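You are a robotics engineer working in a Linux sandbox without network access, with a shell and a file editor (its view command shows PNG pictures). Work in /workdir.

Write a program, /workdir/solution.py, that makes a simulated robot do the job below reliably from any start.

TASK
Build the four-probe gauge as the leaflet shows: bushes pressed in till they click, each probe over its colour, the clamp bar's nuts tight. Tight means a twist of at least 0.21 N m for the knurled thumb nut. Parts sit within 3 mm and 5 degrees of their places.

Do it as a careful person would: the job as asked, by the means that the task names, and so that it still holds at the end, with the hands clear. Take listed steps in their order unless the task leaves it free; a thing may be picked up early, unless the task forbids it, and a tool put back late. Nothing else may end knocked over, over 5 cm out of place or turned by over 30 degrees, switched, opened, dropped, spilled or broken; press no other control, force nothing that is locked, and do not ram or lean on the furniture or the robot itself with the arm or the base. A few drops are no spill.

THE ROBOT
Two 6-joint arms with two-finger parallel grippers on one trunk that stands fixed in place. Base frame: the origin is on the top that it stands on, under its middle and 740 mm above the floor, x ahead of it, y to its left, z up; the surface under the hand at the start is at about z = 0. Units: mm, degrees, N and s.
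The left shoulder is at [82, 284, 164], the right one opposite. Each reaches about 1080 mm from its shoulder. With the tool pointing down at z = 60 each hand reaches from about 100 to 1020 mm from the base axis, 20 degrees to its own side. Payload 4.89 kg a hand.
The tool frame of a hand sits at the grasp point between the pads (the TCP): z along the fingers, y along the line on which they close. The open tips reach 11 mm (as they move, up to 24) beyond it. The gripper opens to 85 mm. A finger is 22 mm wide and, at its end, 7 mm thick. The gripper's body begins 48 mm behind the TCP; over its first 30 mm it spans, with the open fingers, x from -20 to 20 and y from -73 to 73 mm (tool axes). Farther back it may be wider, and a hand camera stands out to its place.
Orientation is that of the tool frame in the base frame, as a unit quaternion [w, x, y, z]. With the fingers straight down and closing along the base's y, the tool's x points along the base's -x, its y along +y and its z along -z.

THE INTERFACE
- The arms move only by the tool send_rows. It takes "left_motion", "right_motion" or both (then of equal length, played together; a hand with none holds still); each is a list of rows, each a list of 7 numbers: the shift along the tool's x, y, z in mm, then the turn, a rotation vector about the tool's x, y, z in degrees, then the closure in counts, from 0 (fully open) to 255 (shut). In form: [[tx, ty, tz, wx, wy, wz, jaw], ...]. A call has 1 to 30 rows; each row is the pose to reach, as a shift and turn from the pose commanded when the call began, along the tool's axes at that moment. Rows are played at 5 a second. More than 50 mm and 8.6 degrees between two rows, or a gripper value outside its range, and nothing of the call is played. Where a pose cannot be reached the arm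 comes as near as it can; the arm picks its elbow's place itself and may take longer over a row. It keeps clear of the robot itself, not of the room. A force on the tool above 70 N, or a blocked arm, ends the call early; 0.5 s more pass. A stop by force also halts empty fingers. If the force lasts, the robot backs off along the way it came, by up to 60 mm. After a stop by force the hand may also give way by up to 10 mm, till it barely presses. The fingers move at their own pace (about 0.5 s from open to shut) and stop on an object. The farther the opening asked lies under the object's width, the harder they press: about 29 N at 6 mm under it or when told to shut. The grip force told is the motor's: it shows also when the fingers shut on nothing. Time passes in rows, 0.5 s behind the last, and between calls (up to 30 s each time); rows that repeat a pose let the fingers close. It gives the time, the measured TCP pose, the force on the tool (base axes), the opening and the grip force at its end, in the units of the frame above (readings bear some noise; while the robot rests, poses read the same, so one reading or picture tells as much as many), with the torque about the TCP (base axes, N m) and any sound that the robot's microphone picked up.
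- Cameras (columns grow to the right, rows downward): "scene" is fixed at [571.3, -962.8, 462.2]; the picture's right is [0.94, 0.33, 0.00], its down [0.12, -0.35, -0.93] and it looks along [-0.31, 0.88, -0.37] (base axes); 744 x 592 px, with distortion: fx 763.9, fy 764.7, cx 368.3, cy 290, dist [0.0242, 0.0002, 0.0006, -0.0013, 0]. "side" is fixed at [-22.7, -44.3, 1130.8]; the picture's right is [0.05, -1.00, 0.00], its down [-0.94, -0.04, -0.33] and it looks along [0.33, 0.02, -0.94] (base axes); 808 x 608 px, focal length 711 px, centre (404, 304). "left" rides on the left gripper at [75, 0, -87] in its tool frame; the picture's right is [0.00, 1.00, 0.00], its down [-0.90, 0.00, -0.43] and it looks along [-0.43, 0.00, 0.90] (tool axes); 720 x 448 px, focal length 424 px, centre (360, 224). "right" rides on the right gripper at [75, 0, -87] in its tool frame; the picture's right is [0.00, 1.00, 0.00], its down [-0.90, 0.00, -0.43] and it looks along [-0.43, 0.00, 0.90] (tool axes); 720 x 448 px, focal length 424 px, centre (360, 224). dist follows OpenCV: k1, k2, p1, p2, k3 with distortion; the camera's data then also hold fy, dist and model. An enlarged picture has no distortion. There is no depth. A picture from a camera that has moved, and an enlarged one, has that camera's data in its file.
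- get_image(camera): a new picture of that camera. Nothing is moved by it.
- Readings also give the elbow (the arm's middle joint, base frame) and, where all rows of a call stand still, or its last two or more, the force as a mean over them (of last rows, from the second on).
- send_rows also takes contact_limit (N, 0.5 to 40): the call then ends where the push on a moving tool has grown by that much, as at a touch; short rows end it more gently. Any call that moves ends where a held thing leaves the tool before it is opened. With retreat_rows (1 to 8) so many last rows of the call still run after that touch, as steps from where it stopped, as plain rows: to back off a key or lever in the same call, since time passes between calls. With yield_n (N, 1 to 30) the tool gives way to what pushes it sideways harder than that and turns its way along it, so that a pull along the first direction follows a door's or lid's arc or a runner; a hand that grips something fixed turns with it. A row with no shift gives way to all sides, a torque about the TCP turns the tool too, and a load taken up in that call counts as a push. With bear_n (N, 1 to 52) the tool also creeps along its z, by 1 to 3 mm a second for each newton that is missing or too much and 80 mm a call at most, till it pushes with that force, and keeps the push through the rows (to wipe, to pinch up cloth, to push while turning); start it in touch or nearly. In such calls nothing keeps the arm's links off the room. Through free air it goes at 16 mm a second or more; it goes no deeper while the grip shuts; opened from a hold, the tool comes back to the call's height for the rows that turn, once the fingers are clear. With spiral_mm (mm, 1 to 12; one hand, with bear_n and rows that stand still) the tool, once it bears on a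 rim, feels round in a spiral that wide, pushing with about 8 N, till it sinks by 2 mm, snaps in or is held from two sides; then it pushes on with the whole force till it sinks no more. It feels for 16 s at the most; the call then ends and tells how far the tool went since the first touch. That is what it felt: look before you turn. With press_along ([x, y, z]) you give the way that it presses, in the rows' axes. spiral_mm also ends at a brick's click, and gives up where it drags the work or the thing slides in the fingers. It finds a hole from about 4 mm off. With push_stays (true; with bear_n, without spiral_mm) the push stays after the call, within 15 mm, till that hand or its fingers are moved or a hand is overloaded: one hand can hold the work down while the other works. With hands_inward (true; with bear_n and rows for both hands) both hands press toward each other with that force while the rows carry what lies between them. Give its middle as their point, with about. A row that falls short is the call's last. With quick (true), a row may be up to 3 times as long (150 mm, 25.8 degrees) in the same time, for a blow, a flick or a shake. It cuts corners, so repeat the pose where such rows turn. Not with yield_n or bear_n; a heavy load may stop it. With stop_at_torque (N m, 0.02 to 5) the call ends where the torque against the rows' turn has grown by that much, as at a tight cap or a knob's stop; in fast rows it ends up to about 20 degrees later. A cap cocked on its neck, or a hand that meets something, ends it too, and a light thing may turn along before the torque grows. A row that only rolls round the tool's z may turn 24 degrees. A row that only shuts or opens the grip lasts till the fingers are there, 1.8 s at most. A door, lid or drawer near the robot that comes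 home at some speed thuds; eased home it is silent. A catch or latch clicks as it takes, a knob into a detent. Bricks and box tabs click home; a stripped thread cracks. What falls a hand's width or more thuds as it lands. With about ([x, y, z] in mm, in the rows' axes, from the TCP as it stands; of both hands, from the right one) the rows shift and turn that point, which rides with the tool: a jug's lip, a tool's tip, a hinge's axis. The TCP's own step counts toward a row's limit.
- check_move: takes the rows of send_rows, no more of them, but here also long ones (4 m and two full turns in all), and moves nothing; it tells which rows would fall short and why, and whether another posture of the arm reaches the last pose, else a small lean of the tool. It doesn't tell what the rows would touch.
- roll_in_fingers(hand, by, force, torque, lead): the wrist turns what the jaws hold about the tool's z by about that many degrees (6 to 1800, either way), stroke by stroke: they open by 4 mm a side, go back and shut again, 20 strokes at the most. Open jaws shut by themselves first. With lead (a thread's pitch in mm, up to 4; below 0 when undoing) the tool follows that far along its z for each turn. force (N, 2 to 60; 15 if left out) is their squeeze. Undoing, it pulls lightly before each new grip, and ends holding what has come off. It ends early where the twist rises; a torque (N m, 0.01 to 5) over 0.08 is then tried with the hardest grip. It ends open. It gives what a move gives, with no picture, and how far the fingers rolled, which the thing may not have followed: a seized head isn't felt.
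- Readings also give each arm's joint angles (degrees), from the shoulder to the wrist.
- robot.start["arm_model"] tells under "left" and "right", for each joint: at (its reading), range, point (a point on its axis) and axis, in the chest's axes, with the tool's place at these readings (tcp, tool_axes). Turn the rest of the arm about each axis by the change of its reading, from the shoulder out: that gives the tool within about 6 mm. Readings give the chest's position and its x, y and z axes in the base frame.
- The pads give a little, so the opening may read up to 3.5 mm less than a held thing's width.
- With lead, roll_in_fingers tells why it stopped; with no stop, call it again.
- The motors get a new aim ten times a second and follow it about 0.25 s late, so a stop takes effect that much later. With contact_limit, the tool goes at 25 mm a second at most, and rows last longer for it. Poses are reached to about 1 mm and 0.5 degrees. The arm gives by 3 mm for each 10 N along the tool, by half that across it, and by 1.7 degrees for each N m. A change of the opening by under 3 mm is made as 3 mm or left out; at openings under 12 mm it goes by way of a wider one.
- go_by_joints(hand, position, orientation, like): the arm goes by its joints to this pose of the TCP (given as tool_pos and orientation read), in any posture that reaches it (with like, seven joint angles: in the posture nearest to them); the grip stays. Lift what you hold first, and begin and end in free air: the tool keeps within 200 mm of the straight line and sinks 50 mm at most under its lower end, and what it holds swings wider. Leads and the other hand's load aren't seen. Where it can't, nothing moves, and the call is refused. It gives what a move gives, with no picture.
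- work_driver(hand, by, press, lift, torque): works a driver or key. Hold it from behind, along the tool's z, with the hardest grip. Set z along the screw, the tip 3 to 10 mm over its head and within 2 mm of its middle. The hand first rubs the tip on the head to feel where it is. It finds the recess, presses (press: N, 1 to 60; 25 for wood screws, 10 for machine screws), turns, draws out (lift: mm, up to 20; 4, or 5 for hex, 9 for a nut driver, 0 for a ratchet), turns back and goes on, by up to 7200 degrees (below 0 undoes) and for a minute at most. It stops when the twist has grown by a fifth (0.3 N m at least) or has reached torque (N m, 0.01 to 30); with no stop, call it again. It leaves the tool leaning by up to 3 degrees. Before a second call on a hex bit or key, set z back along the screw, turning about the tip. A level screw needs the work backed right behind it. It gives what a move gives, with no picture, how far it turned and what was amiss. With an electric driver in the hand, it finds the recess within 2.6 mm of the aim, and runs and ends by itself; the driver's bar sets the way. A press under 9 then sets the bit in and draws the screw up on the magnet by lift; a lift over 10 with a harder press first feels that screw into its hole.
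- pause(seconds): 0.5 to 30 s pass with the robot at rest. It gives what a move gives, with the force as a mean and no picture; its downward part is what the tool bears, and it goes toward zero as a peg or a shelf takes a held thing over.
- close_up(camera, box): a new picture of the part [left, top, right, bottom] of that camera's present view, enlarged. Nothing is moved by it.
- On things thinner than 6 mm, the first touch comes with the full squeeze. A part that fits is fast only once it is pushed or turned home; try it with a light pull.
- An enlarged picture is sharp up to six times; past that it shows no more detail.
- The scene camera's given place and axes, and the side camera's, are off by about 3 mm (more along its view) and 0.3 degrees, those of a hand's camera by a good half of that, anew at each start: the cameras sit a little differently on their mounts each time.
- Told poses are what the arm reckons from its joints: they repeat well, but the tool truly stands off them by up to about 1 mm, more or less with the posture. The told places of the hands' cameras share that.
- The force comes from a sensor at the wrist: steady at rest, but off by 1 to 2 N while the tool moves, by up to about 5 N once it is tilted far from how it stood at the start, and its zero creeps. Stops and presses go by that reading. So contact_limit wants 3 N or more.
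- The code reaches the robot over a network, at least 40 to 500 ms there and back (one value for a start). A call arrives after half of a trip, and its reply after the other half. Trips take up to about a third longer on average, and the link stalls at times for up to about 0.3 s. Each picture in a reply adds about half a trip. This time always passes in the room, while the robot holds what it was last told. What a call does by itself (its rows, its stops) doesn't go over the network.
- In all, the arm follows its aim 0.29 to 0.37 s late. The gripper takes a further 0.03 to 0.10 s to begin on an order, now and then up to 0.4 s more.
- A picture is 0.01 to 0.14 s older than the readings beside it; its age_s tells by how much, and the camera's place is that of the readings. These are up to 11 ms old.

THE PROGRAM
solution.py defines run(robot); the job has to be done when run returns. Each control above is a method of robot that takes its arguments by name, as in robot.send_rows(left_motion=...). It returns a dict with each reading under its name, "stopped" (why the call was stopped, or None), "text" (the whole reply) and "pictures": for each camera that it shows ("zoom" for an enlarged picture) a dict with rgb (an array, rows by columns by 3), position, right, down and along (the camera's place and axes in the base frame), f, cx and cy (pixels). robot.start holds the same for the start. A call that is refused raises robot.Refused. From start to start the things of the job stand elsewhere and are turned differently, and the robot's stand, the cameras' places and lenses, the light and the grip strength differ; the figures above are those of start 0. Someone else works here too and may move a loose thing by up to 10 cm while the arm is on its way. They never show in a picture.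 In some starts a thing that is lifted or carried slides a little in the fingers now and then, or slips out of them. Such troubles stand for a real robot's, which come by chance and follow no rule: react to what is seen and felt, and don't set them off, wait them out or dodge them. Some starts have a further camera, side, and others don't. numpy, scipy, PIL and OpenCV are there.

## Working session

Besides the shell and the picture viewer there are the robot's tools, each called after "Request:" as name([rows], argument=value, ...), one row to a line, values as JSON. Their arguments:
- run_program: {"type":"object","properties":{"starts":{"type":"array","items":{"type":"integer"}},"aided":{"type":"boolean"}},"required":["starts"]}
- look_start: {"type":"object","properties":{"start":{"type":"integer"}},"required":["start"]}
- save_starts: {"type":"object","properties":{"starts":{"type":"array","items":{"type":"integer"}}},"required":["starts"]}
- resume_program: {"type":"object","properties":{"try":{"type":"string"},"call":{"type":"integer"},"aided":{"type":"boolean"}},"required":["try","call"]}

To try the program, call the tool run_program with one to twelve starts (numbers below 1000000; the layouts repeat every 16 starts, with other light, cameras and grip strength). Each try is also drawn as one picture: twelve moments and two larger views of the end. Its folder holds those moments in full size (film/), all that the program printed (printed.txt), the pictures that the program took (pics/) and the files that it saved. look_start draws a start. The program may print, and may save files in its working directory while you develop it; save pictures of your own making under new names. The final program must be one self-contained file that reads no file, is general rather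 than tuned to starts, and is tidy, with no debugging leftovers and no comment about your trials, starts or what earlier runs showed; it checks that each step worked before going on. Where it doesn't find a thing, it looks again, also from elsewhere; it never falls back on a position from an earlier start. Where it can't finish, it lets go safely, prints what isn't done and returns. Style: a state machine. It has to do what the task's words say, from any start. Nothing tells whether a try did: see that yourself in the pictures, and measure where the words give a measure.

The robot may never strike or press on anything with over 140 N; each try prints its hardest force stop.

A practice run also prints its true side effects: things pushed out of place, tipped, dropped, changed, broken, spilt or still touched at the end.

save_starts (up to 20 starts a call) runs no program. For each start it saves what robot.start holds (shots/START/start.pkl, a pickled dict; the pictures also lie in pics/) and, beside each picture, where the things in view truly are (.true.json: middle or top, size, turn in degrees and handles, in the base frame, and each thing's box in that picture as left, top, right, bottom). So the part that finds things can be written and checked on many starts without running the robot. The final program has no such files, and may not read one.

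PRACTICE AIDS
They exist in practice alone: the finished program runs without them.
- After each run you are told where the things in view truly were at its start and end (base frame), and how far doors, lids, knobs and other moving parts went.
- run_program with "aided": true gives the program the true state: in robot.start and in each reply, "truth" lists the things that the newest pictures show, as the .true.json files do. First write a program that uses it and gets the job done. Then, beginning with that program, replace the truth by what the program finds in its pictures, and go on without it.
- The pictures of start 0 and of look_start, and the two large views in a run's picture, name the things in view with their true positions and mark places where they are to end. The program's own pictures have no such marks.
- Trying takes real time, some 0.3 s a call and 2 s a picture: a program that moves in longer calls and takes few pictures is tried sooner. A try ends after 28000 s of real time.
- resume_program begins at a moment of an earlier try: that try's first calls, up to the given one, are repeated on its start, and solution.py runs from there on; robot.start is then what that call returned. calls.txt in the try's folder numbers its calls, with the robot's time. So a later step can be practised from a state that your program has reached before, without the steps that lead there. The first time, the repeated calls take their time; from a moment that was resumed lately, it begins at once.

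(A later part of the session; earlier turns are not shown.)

```bash
cd /workdir && cat src/c_models.py src/e_motion.py
```

```text
# --------------------------------------------------------------------------------------------
# Models of the things
# --------------------------------------------------------------------------------------------

BASE_TOP, BEAM_TOP, POST_TOP, STUD_TOP = 12.0, 72.0, 112.0, 134.0
HOLES, STUDS = (-60.0, -20.0, 20.0, 60.0), (-102.0, 102.0)
BOARD_TOP, BUSH_TOP, THREAD_PITCH = 8.0, 81.0, 1.25
PROBE_LENGTHS = {"red": 62.0, "yellow": 80.0, "green": 68.0, "blue": 74.0}


def lathe(x, y, *rings):
    """Points on rings, each given as (radius, z), round an upright axis."""
    return np.vstack([circle(x, y, radius, z)[1:] for radius, z in rings])


def segment(a, b):
    return np.linspace(a, b, int(np.linalg.norm(np.subtract(b, a)) / 4) + 2)


def sides(x0, x1, y0, y1, z, corner=4.0):
    """The four sides of a level rectangle, without its corners."""
    return ([segment((x0 + corner, y, z), (x1 - corner, y, z)) for y in (y0, y1)]
            + [segment((x, y0 + corner, z), (x, y1 - corner, z)) for x in (x0, x1)])


def slab(half_x, half_y, z0, z1, corner):
    """Points that span a level slab with rounded corners."""
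    return np.vstack([lathe(sx * (half_x - corner), sy * (half_y - corner), (corner, z0), (corner, z1))
                      for sx in (-1, 1) for sy in (-1, 1)])


class Shape:
    """What a thing is made of and what shows of it, in its own frame.

    bodies are (colour, points): convex pieces whose outlines show. edges are lines that show.
    marks are (colour, z, rectangles with weights): a coarse top view by which to find the thing.
    """

    def __init__(self, name, solids, bodies=(), edges=(), marks=()):
        self.name, self.kind = name, name.split()[-1]
        self.solids, self.bodies, self.edges, self.marks = solids, bodies, edges, marks

    def skin(self):
        return np.vstack([solid.skin() for solid in self.solids])


class Part(Shape):
    """A small turned part. Its z runs from the tip to the head, its origin is mid-head.

    sections are (radius, z0, z1), the head first; a bore shows as a ring on an end face.
    """

    def __init__(self, name, colour, sections, bodies, bores=()):
        super().__init__(name, [post(0, 0, *section) for section in sections], bodies,
                         [circle(0, 0, radius, z) for radius, z in bores])
        self.colour, self.sections = colour, sections
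        self.tip, self.top = sections[-1][1], sections[0][2]


def probe_shape(colour):
    tip = 9 - PROBE_LENGTHS[colour]
    return Part(f"{colour} probe", colour, [(9, -9, 9), (4, tip, -9)],
                [(colour, lathe(0, 0, (8.2, -9), (9, -8.2), (9, 8), (8, 9))),
                 (None, lathe(0, 0, (1.5, tip), (4, tip + 6), (4, -9)))])


BUSH = Part("bush", "brass", [(11, -4.5, 4.5), (7, -20.5, -4.5)],
            [("brass", lathe(0, 0, (11, -4.5), (11, 3.9), (10.4, 4.5))),
             ("brass", lathe(0, 0, (6, -20.5), (7, -19.5), (7, -4.5)))])
NUT = Part("nut", "black", [(14, -5.5, 5.5), (9, -9.5, -5.5)],
           [("black", lathe(0, 0, (13.5, -5.5), (13.9, -5.1), (13.9, 5.1), (13.5, 5.5))),
            ("black", lathe(0, 0, (9, -9.5), (9, -5.5)))],
           bores=[(4.3, -9.5), (4.3, 5.5)])
PROBES = {colour: probe_shape(colour) for colour in PROBE_LENGTHS}

BAR = Shape("clamp bar", [block(-116, 116, -13, 13, 0, 8, "red"), block(-25, 25, -10, 10, 8, 34)],
            [("red", slab(116, 13, 0, 8, 4)), (None, slab(24.5, 9.8, 9, 33.6, 2))],
            [circle(x, 0, 4.6, z) for x in STUDS for z in (0, 8)])

FRAME = Shape(
    "frame",
    [block(-125, 125, -45, 45, 0, BASE_TOP), block(-117, 117, -22, 22, 50, BEAM_TOP)]
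    + [block(x - 11, x + 11, -18, 18, BASE_TOP, 50) for x in (-100, 100)]
    + [post(x, 0, 8, BEAM_TOP, POST_TOP) for x in STUDS] + [post(x, 0, 4, POST_TOP, STUD_TOP) for x in STUDS],
    [("base", slab(125, 45, 0, BASE_TOP, 6))]
    + [(None, lathe(x, 0, (8, BEAM_TOP), (8, POST_TOP))) for x in STUDS]
    + [(None, lathe(x, 0, (4, POST_TOP), (4, STUD_TOP - 1), (3, STUD_TOP))) for x in STUDS],
    sides(-117, 117, -22, 22, BEAM_TOP) + sides(-117, 117, -22, 22, 50)
    + [circle(x, 0, 8.3, BEAM_TOP) for x in HOLES],
    [("base", BASE_TOP, [(-1, -140, 140, -60, 60), (1, -125, 125, -45, 45),
                         (2, -125, 125, -45, -20), (2, -125, 125, 20, 45)])])

BUSH_BOARD = Shape(
    "bush board",
    [block(-105, 105, -90, 90, 0, BOARD_TOP), block(-92, 92, 29, 61, BOARD_TOP, 34),
     block(-92, 92, -56, -24, BOARD_TOP, 22)],
    [("board", slab(105, 90, 0, BOARD_TOP, 8))],
    sides(-92, 92, 29, 61, 34) + sides(-92, 92, -56, -24, 22)
    + [circle(x, 45, 4.8, 34, 12) for x in (-72, -24, 24, 72)]
    + [circle(x, -40, 7.5, 22, 16) for x in (-72, -24, 24, 72)],
    [("board", BOARD_TOP, [(-0.3, -120, 120, -105, 105), (0.6, -105, 105, -90, 90)]),
     ("dark", 34, [(-1, -102, 102, 14, 76), (3, -92, 92, 29, 61)]),
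     ("dark", 22, [(-1, -102, 102, -71, -9), (3, -92, 92, -56, -24)])])

BAR_BOARD = Shape(
    "bar board",
    [block(-125, 125, -90, 90, 0, BOARD_TOP)] + [block(x - 6, x + 6, 15, 75, BOARD_TOP, 20) for x in (-70, 70)],
    [("board", slab(125, 90, 0, BOARD_TOP, 8))],
    sides(-76, -64, 15, 75, 20, 1) + sides(64, 76, 15, 75, 20, 1),
    [("board", BOARD_TOP, [(-1, -140, 140, -105, 105), (2, -125, 125, -90, 90)]),
     ("dark", 20, [(8, -76, -64, 15, 75), (8, 64, 76, 15, 75), (-2, -85, 85, -90, 0)])])

LEAFLET_FACE = shift(0, -96, 2.5) @ turn(X, 62)
LEAFLET = Shape(
    "leaflet",
    [block(-210, 210, 0, 300, -120, 2).moved(LEAFLET_FACE)], [],
    [carry(LEAFLET_FACE, edge) for edge in sides(-210, 210, 0, 300, 2)],
    [("line", 3, [(-1, -250, 250, -116, -92), (3, -210, 210, -100, -92)]),
     ("line", 50, [(-0.15, -250, 250, -90, -40), (0.3, -210, 210, -90, -40)]),
     ("base", 42, [(-0.3, 40, 240, -105, -45), (1.0, 65, 200, -88, -62)])])


class Thing:
    """A shape at a pose."""

    def __init__(self, shape, pose):
        self.shape, self.pose = shape, pose

    @property
    def at(self):
        return self.pose[:3, 3]

    @property
    def axis(self):
        return self.pose[:3, 2]

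    @property
    def solids(self):
        return [solid.moved(self.pose) for solid in self.shape.solids]

    @property
    def skin(self):
        return carry(self.pose, self.shape.skin)

    def moved(self, pose):
        return Thing(self.shape, pose @ self.pose)

    def on_table(self):
        return self.moved(shift(0, 0, -self.at[2]))


def solids_of(things):
    return [solid for thing in things for solid in thing.solids]


# --------------------------------------------------------------------------------------------
# Moving
# --------------------------------------------------------------------------------------------

LEVEL = 158.0  # Hands travel with their lowest point above this height, clear of all the work.
HAND_GAP, LINK_GAP, ARM_GAP, CARRY_GAP = 4.0, 24.0, 38.0, 22.0


def raised(poses, opening, load=None):
    """Poses moved straight up, as far as needed, to the travelling level."""
    points, radii = hand_cover(opening, load)
    return lifted(poses, np.maximum(LEVEL - (carry(poses, points)[..., 2] - radii).min(-1), 0))


class Body:
    """Both arms: their moves, grips and pictures. One arm works while the other is parked."""

    def __init__(self, robot):
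        self.robot, self.sounds = robot, []
        self.arms = [Arm(name, robot.start) for name in ("left", "right")]
        self.chance = np.random.default_rng(0)

    def other(self, arm):
        return self.arms[arm is self.arms[0]]

    def nearest_first(self, point):
        return sorted(self.arms, key=lambda arm: np.linalg.norm(arm.shoulder - point))

    @staticmethod
    def parking(arm):
        return shift(320, 610 * arm.side, 270) @ FINGERS_DOWN

    def leeway(self, arm, poses, opening, solids, neighbour=None):
        """By how much hand and links keep more than a safe distance; below 0 they do not.

        neighbour are the other arm's joint angles, if it is not parked.
        """
        other, angles = self.other(arm), arm.solve(poses)
        beside = other.solids(other.solve(self.parking(other)) if neighbour is None else neighbour, ARM_GAP - LINK_GAP)
        room = solids + [TABLE] + WALL_AND_SHELF + TRUNK
        valid, result = ~np.isnan(angles[..., 0]), np.full(poses.shape[:-2], -np.inf)
        if valid.any():
            middles, radii = hand_spheres(opening, True)
            middles = carry(poses[valid], middles)
            result[valid] = np.minimum.reduce([clearance(room, middles[:, :-2], radii[:-2], 20) - HAND_GAP,
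                                               clearance(TRUNK, middles[:, -2:], radii[-2:]),
                                               clearance(beside, middles, radii) - LINK_GAP,
                                               arm.room(angles[valid], room + beside) - LINK_GAP])
        return result

    def access(self, arm, poses, opening, solids, load=None):
        """The least leeway on the way straight down to each pose from the travelling level."""
        tops = raised(poses, opening, load)
        ways = np.stack([poses + share * (tops - poses) for share in (0, 0.2, 0.5, 1)])
        return self.leeway(arm, ways, opening, solids).min(0)

    def call(self, control, **arguments):
        try:
            reply = getattr(self.robot, control)(**arguments)
        except self.robot.Refused as refusal:
            raise Trouble(f"{control} was refused: {refusal}") from None
        for arm in self.arms:
            if arm.name + "_tool_pos" in reply:
                arm.read(reply)
        self.sounds.append(str(reply.get("heard") or ""))
        return reply

    def heard(self, *words):
        """Whether one of these sounds came since this was last asked."""
        sounds, self.sounds = " ".join(self.sounds), []
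        return any(word in sounds for word in words)

    def play(self, arm, poses, **options):
        """Sends one call's rows; gives why it was stopped, if it was."""
        counts = float(np.clip(255 * (1 - arm.jaw / FULL_OPENING), 0, 255))
        rows = [np.concatenate(step_between(arm.commanded, pose)).tolist() + [counts] for pose in poses]
        stopped = self.call("send_rows", **{arm.name + "_motion": rows}, **options)["stopped"]
        arm.commanded = arm.pose if stopped else poses[-1]
        return stopped

    def set_jaw(self, arm, opening):
        arm.jaw = min(opening, FULL_OPENING)
        self.play(arm, [arm.commanded] * 4)

    def glide(self, arm, poses, mm=40.0, degrees=7.2):
        """Follows a path through free air, easing in and out."""
        poses = np.concatenate([[arm.commanded], poses])
        effort = [max(*np.divide(gap_between(a, b), (mm, degrees)), 1e-6) for a, b in zip(poses, poses[1:])]
        effort = np.r_[0, np.cumsum(effort)]
        calls = int(np.ceil(effort[-1] / 24))
        count = int(np.ceil(effort[-1] / calls)) + 2
        pace = np.minimum(1, np.minimum(np.arange(1, count + 1), np.arange(count, 0, -1)) / 3 + 0.17)
        for call in range(calls):
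            marks = (call + np.cumsum(pace) / pace.sum()) * effort[-1] / calls
            places = np.interp(marks, effort, np.arange(len(poses)) * (1 - 1e-9))
            rows = [pose_between(poses[int(place)], poses[int(place) + 1], place % 1) for place in places]
            stopped = self.play(arm, rows + rows[-1:])
            if stopped or np.any(np.greater(gap_between(arm.commanded, arm.pose), (8, 4))):
                arm.commanded = arm.pose
                raise Trouble(f"the {arm.name} arm's move ended early: {stopped or 'it fell short'}")
            # Rows count from a pose that is never told, so its estimate follows the readings.
            arm.commanded = pose_between(arm.commanded, arm.pose, 0.3)

    def creep(self, arm, goal, step, limit):
        """Goes straight to the goal by short rows; tells whether a touch ended the move."""
        start = arm.commanded
        poses, way = line_between(start, goal, step, 2.0), goal[:3, 3] - start[:3, 3]
        for first in range(0, len(poses), 30):
            if self.play(arm, poses[first:first + 30], contact_limit=limit):
                on_line = pose_between(start, goal, (arm.pose[:3, 3] - start[:3, 3]) @ way / max(way @ way, 1e-6))
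                if np.all(np.less(gap_between(on_line, arm.pose), (3, 2))):
                    arm.commanded = on_line
                return True
        return False

    def roll(self, arm, degrees, torque, pitch):
        """Turns what is between the fingers along a thread: how many mm, and whether it came tight."""
        reply = self.call("roll_in_fingers", hand=arm.name, by=float(degrees), torque=torque,
                          lead=float(np.copysign(pitch, degrees)))
        arm.commanded, arm.jaw = arm.pose, arm.opening
        rolled = np.copysign(reply["fingers rolled"], degrees)
        return rolled / 360 * pitch, "rose to the torque" in (reply["stopped"] or "")

    def rise(self, arm):
        top = raised(arm.commanded, arm.opening, arm.load)
        if top[2, 3] > arm.commanded[2, 3] + 2:
            self.glide(arm, [top], 25)

    def route(self, arm, goal, opening, solids):
        """A path by the joints from above where the arm is to the goal, round whatever is in the way."""
        top = raised(arm.commanded, arm.opening, arm.load)
        start, end = arm.solve(top), arm.solve(goal)
        if np.isnan(start[0]):
            start = arm.angles.copy()
        start[5] += 360 * np.round((arm.angles[5] - start[5]) / 360)
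        neighbour = self.other(arm).angles
        points, radii = hand_cover(opening, arm.load)

        def safety(poses):
            cover = carry(poses, points)
            return np.minimum.reduce([self.leeway(arm, poses, opening, solids, neighbour),
                                      (cover[..., 2] - radii).min(-1) - LEVEL + 4,
                                      clearance(solids, cover, radii, 20) - 8])

        least = np.clip(safety(np.array([top, goal])).min(), -30, 0) - 3
        for spread in np.linspace(0, 1, 250) ** 0.7 if not np.isnan(end[0]) else ():
            bulge = spread * self.chance.normal(size=6) * (35, 25, 30, 45, 30, 40)
            count = int(np.max(np.abs(end - start) + 2 * np.abs(bulge)) / 3) + 3
            shares = np.linspace(0, 1, count)[1:, None]
            poses = arm.skeleton(start + shares * (end - start) + np.sin(np.pi * shares) * bulge)[0]
            if safety(poses).min() > least:
                return poses
        raise Trouble(f"no way is free for the {arm.name} arm")

    def lowered(self, arm, path, goal, solids):
        """A path let down as far as leaves ample room, so that a load that slips does not fall far."""
        points, radii = hand_cover(arm.opening, arm.load)
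        path = np.concatenate([raised(arm.commanded, arm.opening, arm.load)[None], path])
        trials = lifted(path, -np.arange(10.0, 151.0, 10.0)[:, None])
        free = clearance(solids + [TABLE.moved(shift(0, 0, 35))], carry(trials, points), radii) > CARRY_GAP
        depths = 10.0 * np.cumprod(free & (self.leeway(arm, trials, arm.opening, solids) > 3), 0).sum(0)
        depths[[0, -1]] = np.minimum(depths[[0, -1]], path[[0, -1], 2, 3] - (arm.commanded[2, 3], goal[2, 3]))
        apart = np.linalg.norm(path[:, None, :2, 3] - path[:, :2, 3], axis=-1)
        return lifted(path, -(depths + 0.8 * np.maximum(apart - 40, 0)).min(1))

    def park(self, arm, solids):
        if gap_between(arm.pose, self.parking(arm))[0] > 10:
            self.rise(arm)
            self.glide(arm, self.route(arm, self.parking(arm), arm.opening, solids))

    def travel(self, arm, goal, solids, opening=FULL_OPENING):
        """Straight up, over to the goal and straight down to it; empty fingers take the opening."""
        self.park(self.other(arm), solids)
        if arm.load:
            path = self.route(arm, raised(goal, arm.opening, arm.load), arm.opening, solids)
            path = self.lowered(arm, path, goal, solids)
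            if path[0, 2, 3] > arm.commanded[2, 3] + 2:
                self.glide(arm, path[:1], 25)
        else:
            self.rise(arm)
            arm.jaw = min(opening, FULL_OPENING)
            path = self.route(arm, raised(goal, arm.jaw), arm.jaw, solids)
        self.glide(arm, path)
        if path[-1, 2, 3] > goal[2, 3] + 0.5:
            self.glide(arm, [goal], 20)

    def look(self, arm, target=None, height=None, at_load=False):
        """A picture from the hand; with height an enlarged one, of so many mm round the target."""
        camera = arm.pose @ arm.mount
        spot = Z * camera[2, 3] / max(-camera[2, 2], 0.6) if target is None else carry(inverse(camera), target)
        if height is None:
            picture = self.call("get_image", camera=arm.name)["pictures"][arm.name]
        else:
            size = arm.picture_size
            half = size / 2 * np.clip(height * arm.focal / spot[2] / size[1], 0.17, 0.95)
            middle = np.clip(spot[:2] / spot[2] * arm.focal + size / 2, half, size - half)
            box = np.round(np.r_[middle - half, middle + half]).astype(int).tolist()
            picture = self.call("close_up", camera=arm.name, box=box)["pictures"]["zoom"]
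        other = self.other(arm)
        own = hand_blinds(arm.opening) + (arm.load.solids if arm.load and not at_load else [])
        blinds = [solid.moved(arm.pose) for solid in own] + arm.solids(arm.angles)[:3]
        return View(picture, arm, blinds + other.solids(other.angles) + TRUNK, spot[2])
```

```bash
cd /workdir && cat src/d_vision.py
```

```text
# --------------------------------------------------------------------------------------------
# Seeing
# --------------------------------------------------------------------------------------------

# Hue from and to, least and most saturation, once the table is taken for white.
COLOURS = {"brass": (22, 62, 0.26, 1), "yellow": (44.5, 60, 0.45, 1), "red": (-18, 14, 0.33, 1),
           "green": (115, 151, 0.3, 1), "blue": (212, 236, 0.57, 1), "base": (205, 236, 0.29, 0.62),
           "board": (200, 240, 0.085, 0.27), "blue paint": (205, 240, 0.33, 1)}
WORK_AREA = np.array([(70.0, -600.0), (620.0, 485.0)])
BACK_OF_TABLE = np.array([(360.0, -600.0), (670.0, 500.0)])


def ramp(values, middle, width):
    return np.clip((values - middle) / width + 0.5, 0, 1)


def look_up(image, pixels):
    """The image's values between its pixels."""
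    count = pixels.size // 2
    rows = np.resize(pixels.astype(np.float32), (count // 1024 + 1, 1024, 2))
    values = cv2.remap(image, rows, None, cv2.INTER_LINEAR, borderMode=cv2.BORDER_REPLICATE)
    return values.reshape((-1,) + image.shape[2:])[:count].reshape(pixels.shape[:-1] + image.shape[2:])


class View:
    """One picture of a hand's camera, with the parts of the robot that stood in its way.

    The camera is taken to ride on the tool, so the view improves as its seat there gets known.
    """

    def __init__(self, picture, arm, blinds, distance):
        self.rgb = cv2.GaussianBlur(np.asarray(picture["rgb"], np.float32), (0, 0), 0.7)
        self.focal, self.centre = picture["f"], np.array([picture["cx"], picture["cy"]]) - 0.5
        self.size, self.grain = np.array(self.rgb.shape[1::-1]), distance / self.focal
        self.arm, self.tool, self.blinds, self.maps = arm, arm.pose, blinds, {}

    @property
    def camera(self):
        return self.tool @ self.arm.mount

    @property
    def eye(self):
        return self.camera[:3, 3]

    def project(self, points):
        """Pixels of points, and the size of a pixel at each."""
        camera = self.camera
        local = (points - camera[:3, 3]) @ camera[:3, :3]
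        grain = np.maximum(local[..., 2], 1e-3) / self.focal
        return local[..., :2] / grain[..., None] + self.centre, grain

    def rays(self, pixels):
        """Ways from the eye through pixels, each 1 mm deep."""
        level = (pixels - self.centre) / self.focal
        return np.concatenate([level, np.ones_like(level[..., :1])], -1) @ self.camera[:3, :3].T

    def behind(self, pixels, area):
        """Places over an area of the table that lie behind these pixels."""
        rays, heights = self.rays(pixels)[:, None], np.arange(8.0, 150.0, 2.0)[:, None]
        places = (self.eye + rays * (heights - self.eye[2]) / np.minimum(rays[..., 2:], -0.05)).reshape(-1, 3)
        return places[np.all((places[:, :2] > area[0]) & (places[:, :2] < area[1]), 1)]

    def within(self, pixels, margin=2):
        return np.all((pixels > margin) & (pixels < self.size - 1 - margin), -1)

    def shows(self, points, solids=()):
        seen = self.within(self.project(points)[0])
        seen[seen] = ~hidden(self.blinds, self.eye, points[seen], 1.0)
        seen[seen] = ~hidden(solids, self.eye, points[seen], -0.6)
        return seen

    def darkness(self, value, width):
        """How much darker each pixel is than what lies round dark spots of up to that width."""
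        scale = min(1.0, 20 * self.grain / width)
        small = cv2.resize(value, None, fx=scale, fy=scale, interpolation=cv2.INTER_AREA)
        span = int(width * scale / self.grain) | 1
        around = cv2.morphologyEx(small, cv2.MORPH_CLOSE, np.ones((span, span), np.uint8))
        return 1 - value / (cv2.resize(around, value.shape[::-1]) + 0.005)

    def colour(self, name):
        """How much each pixel is of that colour, from 0 to 1."""
        if name not in self.maps:
            balanced = self.rgb / self.arm.white
            hue, saturation, value = cv2.split(cv2.cvtColor(balanced, cv2.COLOR_RGB2HSV))
            if name == "line":
                share = ramp(self.darkness(value, 7), 0.2, 0.3)
            elif name == "dark":
                share = ramp(self.darkness(value, 55), 0.27, 0.2)
            elif name == "black":
                red, _, blue = cv2.split(balanced)
                share = ramp(np.maximum(self.darkness(value * (1 + saturation), 42), self.darkness(blue, 42)), 0.23, 0.2)
                share *= (1 - ramp((blue - red) / (value + 0.01), 0.11, 0.08)) * (1 - ramp(saturation, 0.32, 0.12))
            else:
                low, high, least, most = COLOURS[name]
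                off = np.abs((hue - (low + high) / 2 + 180) % 360 - 180)
                share = (1 - ramp(off, (high - low) / 2, 4)) * ramp(saturation, least, min(0.16, least))
                share *= (1 - ramp(saturation, most, 0.06) * (most < 1)) * ramp(self.rgb.max(2), 20, 16)
            self.maps[name] = share.astype(np.float32)
        return self.maps[name]


def table_white(views):
    """The colour of the bare table, which fills most of the bright part of the views."""
    pixels = np.concatenate([view.rgb[::4, ::4].reshape(-1, 3) for view in views])
    brightness = pixels.mean(1)
    return np.median(pixels[brightness > np.percentile(brightness, 60)], 0).astype(np.float32)


def outline(view, points, spacing):
    """Spots along the outline of a convex piece, with the way that the outline runs there."""
    pixels, grain = view.project(points)
    if grain.min() * view.focal < 20:
        return np.zeros((0, 3)), np.zeros((0, 3))
    order = cv2.convexHull(pixels.astype(np.float32), clockwise=False, returnPoints=False)[:, 0]
    order = np.r_[order, order[0]]
    way = np.r_[0, np.cumsum(np.linalg.norm(np.diff(pixels[order], axis=0), axis=1))] * grain.mean()
    marks = np.arange(0, way[-1], spacing)
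    corners = points[order]
    spots = np.column_stack([np.interp(marks, way, corners[:, k]) for k in range(3)])
    return spots, unit(np.diff(corners, axis=0))[np.searchsorted(way, marks, "right") - 1]


def contours(view, thing, solids):
    """The visible spots of a thing's outlines and edges: (colour, spots, tangents) in its frame."""
    shape, pose, own, found = thing.shape, thing.pose, thing.solids, []
    is_part = isinstance(shape, Part)
    for index, (colour, points) in enumerate(shape.bodies):
        spots, tangents = outline(view, carry(pose, points), 1.2 if is_part else 4.0)
        if is_part:
            free = ~hidden([own[1 - index]], view.eye, spots + 90 * unit(spots - view.eye), -0.5)
        else:
            free = ~hidden(own, view.eye, spots, -0.6)
        found.append((colour, spots[free], tangents[free]))
    if shape.edges:
        edges = [carry(pose, edge) for edge in shape.edges]
        spots = np.vstack([(edge[1:] + edge[:-1]) / 2 for edge in edges])
        free = ~hidden(own, view.eye, spots, -0.6)
        found.append((None, spots[free], np.vstack([unit(np.diff(edge, axis=0)) for edge in edges])[free]))
    seen = view.shows(np.vstack([spots for _, spots, _ in found]), solids)
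    seen = np.split(seen, np.cumsum([len(spots) for _, spots, _ in found]))
    return [(colour, carry(inverse(pose), spots[keep]), tangents[keep] @ pose[:3, :3])
            for (colour, spots, tangents), keep in zip(found, seen) if keep.any()]


def match_edges(view, colour, spots, tangents, reach):
    """Looks for an edge across the contour at each spot.

    Gives how far off each lies, how clear it is (0 to 1), the direction in space in which that
    distance counts, and the size of a pixel there.
    """
    pixels, grain = view.project(spots)
    along = unit(view.project(spots + 0.1 * tangents)[0] - pixels)
    across = np.column_stack([along[:, 1], -along[:, 0]])
    stride = np.maximum(0.7, reach / grain / 7)
    steps = np.arange(-9, 10)
    line = pixels[:, None] + (stride[:, None] * steps)[..., None] * across[:, None]
    beside = (np.maximum(1.0, 0.4 / grain)[:, None] * along)[:, None]
    lines = np.stack([line - beside, line, line + beside])
    rgb = look_up(view.rgb, lines).mean(0)
    change = np.linalg.norm(rgb[:, 2:] - rgb[:, :-2], axis=-1)
    strength = change / (np.linalg.norm(rgb[:, 2:] + rgb[:, :-2], axis=-1) / 2 + 60) / 0.12
    if colour is not None:
        share = look_up(view.colour(colour), lines).mean(0)
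        share = np.pad(share, ((0, 0), (1, 1)), "edge")
        fall = np.clip(share[:, :-4] - share[:, 4:], 0, 1)
        change, strength = change * (fall + 0.06), strength * (fall + 0.15)
    best = 1 + np.argmax((change * np.exp(-(steps[1:-1] / 8.0) ** 2))[:, 1:-1], axis=1)
    rows = np.arange(len(best))
    before, peak, after = (change[rows, best + k] for k in (-1, 0, 1))
    between = np.clip(0.5 * (before - after) / np.minimum(before - 2 * peak + after, -1e-6), -0.5, 0.5)
    clear = np.minimum(strength[rows, best], 1) * (peak >= np.maximum(before, after))
    camera = view.camera[:3, :3]
    slant = np.sum(across * (pixels - view.centre), 1) / view.focal
    normals = np.column_stack([across, -slant]) @ camera.T
    return (best - 8 + between) * stride * grain, clear, normals, grain


def fit(thing, views, solids, doubt, reaches, play=0.4, mount_doubt=None):
    """Moves a thing till its contours lie on the edges in the views; gives how well they do.

    doubt tells how far it may be off along and about its own axes. Each view may be off by play.
    With mount_doubt the camera's seat on its hand is corrected as well.
    """
    views = list(views)
    doubt = np.r_[doubt, np.zeros(6) if mount_doubt is None else mount_doubt, [play] * 3 * len(views)]
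    total, agreement = np.zeros(len(doubt)), 0.0
    for reach in reaches:
        seen = [contours(view, thing, solids) for view in views]
        for _ in range(3):
            normal, wish, scores = np.eye(len(doubt)), -total.copy(), []
            for index, (view, groups) in enumerate(zip(views, seen)):
                own = slice(12 + 3 * index, 15 + 3 * index)
                pose, camera = shift(*total[own] * play) @ thing.pose, view.camera
                count = sum(len(spots) for _, spots, _ in groups)
                for colour, local, tangents in groups:
                    spots = carry(pose, local)
                    off, clear, normals, grain = match_edges(view, colour, spots, tangents @ pose[:3, :3].T, reach)
                    slopes = np.zeros((len(off), len(doubt)))
                    for first, frame, sign in ((0, pose, 1), (6, camera, -1)):
                        levers = np.radians(np.cross(spots - frame[:3, 3], normals))
                        slopes[:, first:first + 6] = sign * np.hstack([normals @ frame[:3, :3], levers @ frame[:3, :3]])
                    slopes[:, own] = normals
                    slopes *= doubt
                    noise = 0.12 + 0.4 * grain
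                    weight = clear / (1 + (off / (reach / 4 + noise)) ** 2) ** 2 / noise ** 2 * min(0.3, 40 / count)
                    normal += slopes.T @ (slopes * weight[:, None])
                    wish += slopes.T @ (off * weight)
                    scores.append(clear * (np.abs(off) < 0.35 + 0.8 * grain))
            step = np.linalg.solve(normal, wish)
            total += step
            step *= doubt
            thing.pose = thing.pose @ shift(*step[:3]) @ turn(step[3:6])
            if mount_doubt is not None:
                views[0].arm.mount = views[0].arm.mount @ shift(*step[6:9]) @ turn(step[9:12])
            scores = np.concatenate(scores + [np.zeros(8)])
            agreement = scores.mean()
    return agreement


ON_TABLE = (5, 5, 0.2, 0, 0, 3)
LOOSE = (5, 5, 5, 20, 20, 0)


def find_fixture(shape, views, solids):
    """Searches the table for a large thing; gives it, or None if nothing fits the views."""
    cell, area = 4.0, BACK_OF_TABLE if shape is LEAFLET else WORK_AREA
    xs, ys = (np.arange(low, high, cell) for low, high in area.T)
    span = int(max(np.abs(patch[1:]).max() for _, _, patches in shape.marks for patch in patches) * 1.3 / cell)
    layers = []
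    for colour, z, patches in shape.marks:
        points = np.stack(np.meshgrid(xs, ys, [z]), -1)[:, :, 0].astype(float)
        summed, count = np.zeros(points.shape[:2], np.float32), np.full(points.shape[:2], 0.2, np.float32)
        for view in views:
            seen = view.shows(points, solids)
            summed += seen * look_up(cv2.blur(view.colour(colour), (3, 3)), view.project(points)[0])
            count += seen
        stencil = np.zeros((2 * span + 1, 2 * span + 1), np.float32)
        marks = cell * np.arange(-span, span + 1)
        for weight, x0, x1, y0, y1 in patches:
            stencil += weight * np.outer(ramp(marks, y0, cell) - ramp(marks, y1, cell),
                                         ramp(marks, x0, cell) - ramp(marks, x1, cell))
        layers.append((summed / count, stencil))
    guesses = []
    for yaw in np.arange(0, 360, 2.0):
        spin = cv2.getRotationMatrix2D((span, span), -yaw, 1)
        score = sum(cv2.filter2D(layer, -1, cv2.warpAffine(stencil, spin, stencil.shape),
                                 borderType=cv2.BORDER_CONSTANT) for layer, stencil in layers)
        row, column = np.unravel_index(score.argmax(), score.shape)
        guesses.append((score.max(), xs[column], ys[row], yaw))
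    tried, results = [], []
    for score, x, y, yaw in sorted(guesses, reverse=True):
        pose = standing(x, y, yaw)
        if (len(tried) < 3 and score > 0.7 * max(guesses)[0]
                and all(np.any(np.greater(gap_between(pose, other), (25, 15))) for other in tried)):
            tried.append(pose)
            thing = Thing(shape, pose)
            results.append((fit(thing, views, solids, (5, 5, 1, 0, 0, 3), (6, 3, 1.5), 0.8), thing))
    agreement, thing = max(results, key=lambda result: result[0], default=(0.0, None))
    return thing if agreement > 0.35 else None


def read_patches(frame, views, solids):
    """The colour painted on the beam's side below each hole, or None if that is not clear."""
    readings = []
    for y in (-22.2, 22.2):
        spots = carry(frame.pose, [[(x + dx, y, z) for dx in (-6, 0, 6) for z in (58, 61, 64)] for x in HOLES])
        summed, count = {colour: 0.0 for colour in PROBES}, 3.0
        for view in views:
            seen = view.shows(spots, solids) & (unit(view.eye - spots) @ frame.pose[:3, 1] * np.sign(y) > 0.2)
            count = count + seen.sum(1)
            for colour in PROBES:
                share = view.colour("blue paint" if colour == "blue" else colour)
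                summed[colour] = summed[colour] + (seen * look_up(share, view.project(spots)[0])).sum(1)
        for order in itertools.permutations(PROBES):
            readings.append((min(summed[colour][k] / count[k] for k, colour in enumerate(order)), order))
    share, order = max(readings)
    return order if share > 0.3 else None


def poll(views, maps, places, solids):
    """Which of the places each view shows, and what its map says of them."""
    seen = np.array([view.shows(places, solids) for view in views])
    return seen, seen * np.array([look_up(each, view.project(places)[0]) for view, each in zip(views, maps)])


def red_line(views, solids):
    """The ends of the longest line along which the views agree on red; None if there is none."""
    places = np.vstack([view.behind(10.0 * np.argwhere(view.colour("red")[::10, ::10] > 0.7)[:, ::-1], WORK_AREA)
                        for view in views])
    if len(places) < 100:
        return None
    places = places[clearance(solids, places[:, None], enough=3) > 2]
    seen, votes = poll(views, [view.colour("red") for view in views], places, solids)
    weights = votes.sum(0) - 2 * (seen - votes).sum(0)
    places, weights = places[weights > 1.3], weights[weights > 1.3]
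    if len(places) < 30:
        return None
    best, near = 0.0, None
    for a, b in places[np.random.default_rng(0).choice(len(places), (400, 2), p=weights / weights.sum())]:
        along, aside = (places - a) @ unit(b - a), np.linalg.norm(np.cross(places - a, unit(b - a)), axis=1)
        score = np.sqrt(np.histogram(along, 58, (-232, 232), weights=weights * (aside < 12))[0]).sum()
        if score > best and np.linalg.norm(b - a) > 60:
            best, near = score, aside < 16
    if near is None:
        return None
    middle = np.average(places[near], 0, weights[near])
    way = np.linalg.svd((places[near] - middle) * weights[near, None], full_matrices=False)[2][0]
    return middle + np.outer(np.percentile((places[near] - middle) @ way, (1, 99)), way)


def bar_guesses(a, b, rolls):
    """Poses of the clamp bar along a line from a to b, which may be only a part of it."""
    way = unit(b - a)
    flat = pointing((0, 0, 0), Z - way[2] * way, np.cross(Z, way))
    middles = [(a + b) / 2] + [a + 113 * way, b - 113 * way] * int(abs((b - a) @ way - 226) > 10)
    return [shift(*middle) @ flat @ turn(X, roll) @ shift(0, 0, -6) for middle in middles for roll in rolls]


def find_bar(views, solids, former=None):
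    """Finds the clamp bar, however it lies; gives it, or None if nothing fits the views."""
    def tried(pose):
        bar = Thing(BAR, pose)
        return fit(bar, views, solids, (8, 8, 8, 8, 4, 4), (10, 5, 2.5, 1.2), 0.4), bar

    agreement, bar = (0.0, None) if former is None else tried(former)
    ends = red_line(views, solids) if agreement < 0.6 else None
    if ends is not None:
        # The line's slope is unsure, so a level one is tried as well.
        level = np.minimum(ends, (np.inf, np.inf, ends[:, 2].min()))
        results = map(tried, bar_guesses(*ends, (0, -45, 45, -93, 93)) + bar_guesses(*level, (0,)))
        agreement, bar = max([*results, (agreement, bar)], key=lambda result: result[0])
    if agreement > 0.4 and bar.axis[2] < 0.8:
        flipped = tried(bar.pose @ shift(0, 0, 8) @ turn(X, 180))
        agreement, bar = max(flipped, (agreement, bar), key=lambda result: result[0])
    return bar if agreement > 0.4 else None


def spot_parts(shape, views, solids, area, most):
    """Places where the views agree on a spot of the part's colour and size, the best first."""
    size, responses, places = 2.0 * shape.sections[0][0], [], []
    for view in views:
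        share, span = view.colour(shape.colour), size / view.grain
        inner, outer = (cv2.blur(share, (int(k * span) | 1,) * 2) for k in (0.75, 2.2))
        response = inner - (outer * 2.2 ** 2 - inner * 0.75 ** 2) / (2.2 ** 2 - 0.75 ** 2)
        responses.append(response)
        peaks = (response > 0.2) & (response >= cv2.dilate(response, np.ones((int(span / 2) | 1,) * 2, np.uint8)))
        pixels = np.unique(np.argwhere(peaks)[:, ::-1] // 2 * 2, axis=0).astype(float)
        places.append(view.behind(pixels, area))
    places = np.vstack(places)
    if len(places):
        reach = max(-shape.tip, shape.top) + 8
        gap = clearance(solids + [TABLE], places[:, None], enough=reach + 1)
        places = places[(gap > 3.5) & (gap < reach)]
    if not len(places):
        return []
    (seen, votes), found = poll(views, responses, places, solids), []
    while len(found) < most:
        scores = votes.sum(0) / (seen.sum(0) + 1.0)
        if scores.max() < 0.15:
            break
        found.append(places[scores.argmax()])
        for k, view in enumerate(views):
            way = unit(found[-1] - view.eye)
            votes[k, np.linalg.norm(np.cross(places - found[-1], way), axis=1) < 0.8 * size] = 0
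    return found


class Silhouettes:
    """Tells how well a part's coloured pieces would cover that colour round a place."""

    def __init__(self, shape, views, solids, place):
        self.pieces = [points[::2] for colour, points in shape.bodies if colour]
        self.area = np.pi * shape.sections[0][0] ** 2 * (1.15 if shape is NUT else 1.4)
        self.windows = []
        steps = np.arange(-30.0, 30.0, 0.5)
        grid = np.stack(np.meshgrid(steps, steps), -1)
        for view in views:
            middle, grain = view.project(place)
            pixels = middle + grid / grain
            front = view.eye + view.rays(pixels) * (grain * view.focal - 4)
            gain = (2 * look_up(view.colour(shape.colour), pixels) - 0.9) * view.shows(front, solids)
            self.windows.append((view, middle, grain, gain))

    def score(self, pose):
        gained = 0.0
        for view, middle, grain, gain in self.windows:
            mask = np.zeros(gain.shape, np.uint8)
            for points in self.pieces:
                corners = ((view.project(carry(pose, points))[0] - middle) * grain + 30) * 2
                cv2.fillConvexPoly(mask, cv2.convexHull((corners * 8).astype(np.int32)), 1, shift=3)
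            gained += gain[mask > 0].sum() / 4
        return gained / self.area / len(self.windows)


def shaft_score(thing, views, solids):
    """How much the pictures change across a probe's shaft rather than along it."""
    spots = carry(thing.pose, np.linspace((0, 0, -13), (0, 0, thing.shape.tip + 7), 12))
    scores = []
    for view in views:
        across = unit(np.cross(thing.axis, spots[0] - view.eye))
        band = spots[:, None] + np.arange(-6.0, 6.1, 1.0)[:, None] * across
        seen = view.shows(spots, solids + thing.solids[:1])
        if seen.sum() > 4:
            value = np.log(look_up(view.rgb, view.project(band[seen])[0]).mean(-1) + 30)
            scores.append(np.sort(np.abs(np.diff(np.median(value, 0))))[:-2].sum())
    return np.tanh(np.mean(scores) / 0.7) if scores else 0.3


def resting_axes(shape, solids, place):
    """Directions other than upright in which a part could rest with its head at that place."""
    if shape.kind != "probe":
        tilts = (45, 76, 95, 135) if shape is BUSH else (20, 45, 90, 135)
        return [heading(azimuth, tilt) for tilt in tilts for azimuth in range(0, 360, 20)]
    axes = np.array([[heading(azimuth, tilt) for tilt in range(30, 130, 2)] for azimuth in range(0, 360, 4)])
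    shafts = place + axes[:, :, None] * np.linspace(-16, shape.tip + 5, 6)[:, None]
    free = clearance(solids + [TABLE], shafts, 4.0, 5) > -1.5
    return [fan[ok.argmax()] for fan, ok in zip(axes, free) if ok.any()]


def settle(part, solids):
    """Corrects what shadows hide: how high a part lies, and how a lying probe slopes."""
    def rest(poses, points, sag=0.0):
        free = clearance(solids + [TABLE], carry(poses, points) - sag * Z, enough=5) > 0
        if free.argmax() > 0:
            part.pose = poses[free.argmax()]

    shape = part.shape
    rest(lifted(part.pose, np.arange(0, 2.6, 0.25)), shape.skin if shape is NUT else shape.solids[0].skin())
    if shape.kind == "probe" and abs(part.axis[2]) < 0.8:
        hinge = unit(np.cross(Z, part.axis))
        poses = [shift(*part.at) @ turn(hinge, tilt) @ shift(*-part.at) @ part.pose for tilt in np.arange(-9, 9.1, 0.5)]
        rest(np.array(poses), np.linspace((0, 0, -16), (0, 0, shape.tip + 6), 12), 4)


def misfit(thing, solids):
    """By how many mm a part would sink into other things or hang in the air."""
    gaps = [clearance(solids + [TABLE], solid.skin()) for solid in thing.solids]
    if thing.shape is NUT:
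        # Black on black, its collar hardly shows; so its height has to tell which way up it lies.
        return 1.5 * abs(min(gaps))
    if thing.axis[2] > 0.98:
        return max(-gaps[0] - 2, min(gaps) - 3, -thing.skin[:, 2].min() - 2, 0)
    hanging = max(gaps) if thing.shape.kind == "probe" and thing.axis[2] > -0.98 else min(gaps)
    return max(-min(gaps) - 2, hanging - 3, 0)


def fit_part(shape, views, solids, place, former=None):
    """Finds how the part near that place stands or lies; gives how well it fits, and the part.

    If its former pose is given, only that is tried.
    """
    views = [view for view in views if view.shows(place[None], solids)[0]]
    views = sorted(views, key=lambda view: view.project(place)[1])[:4]
    if not views:
        return 0.0, None
    silhouettes = Silhouettes(shape, views, solids, place)

    def likeness(thing):
        score = silhouettes.score(thing.pose)
        return 0.6 * score + 0.5 * shaft_score(thing, views, solids) if shape.kind == "probe" else score

    def along(axes):
        """The spot of colour lies on the head; on a bush it may lie farther down."""
        return [Thing(shape, pointing(place + down * axis, axis))
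                for axis in axes for down in ((1.5, 7) if shape is BUSH else (0,))]

    if former is None:
        guesses = along([Z]) + [max(along([-Z]), key=likeness)]
        for thing in sorted(along(resting_axes(shape, solids, place)), key=likeness, reverse=True):
            if len(guesses) < 7 and all(angle_between(thing.axis, other.axis) > 22 for other in guesses):
                guesses.append(thing)
        # A nut's shadow is dark as well, so the spot may lie beside it.
        guesses += [Thing(NUT, shift(*place + 8 * heading(azimuth, 70))) for azimuth in range(0, 360, 90) if shape is NUT]
    else:
        guesses = [Thing(shape, former)]
    results = []
    for thing in guesses:
        score = (fit(thing, views, solids, LOOSE, (5, 2.5, 1.2), 0.5) + likeness(thing)) / 2
        settle(thing, solids)
        score -= 0.03 * misfit(thing, solids) + 0.02 * (thing.axis[2] < 0.98)
        alike = [solid for solid in solids + TRUNK if solid.colour == shape.colour]
        score -= 0.2 * (clearance(alike, thing.at[None]) < 28)
        results.append((score * (1.0 if len(views) > 1 else 0.6), thing))
    return max(results, key=lambda result: result[0])


def find_parts(wanted, views, solids, area=WORK_AREA, known=()):
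    """Searches an area, and the places of known parts, for the wanted parts; gives those found."""
    candidates = [fit_part(shape, views, solids, place) for shape in dict.fromkeys(wanted)
                  for place in spot_parts(shape, views, solids, area, wanted.count(shape) + 2)]
    candidates += [fit_part(part.shape, views, solids, part.at) for score, part in candidates if 0.3 < score < 0.72]
    candidates += [fit_part(part.shape, views, solids, part.at, part.pose) for part in known]
    found = []
    for score, thing in sorted(candidates, key=lambda candidate: -candidate[0]):
        if (score > 0.36 and sum(other.shape is thing.shape for other in found) < wanted.count(thing.shape)
                and clearance(solids + solids_of(found), thing.at[None]) > 2):
            found.append(thing)
    return found
```

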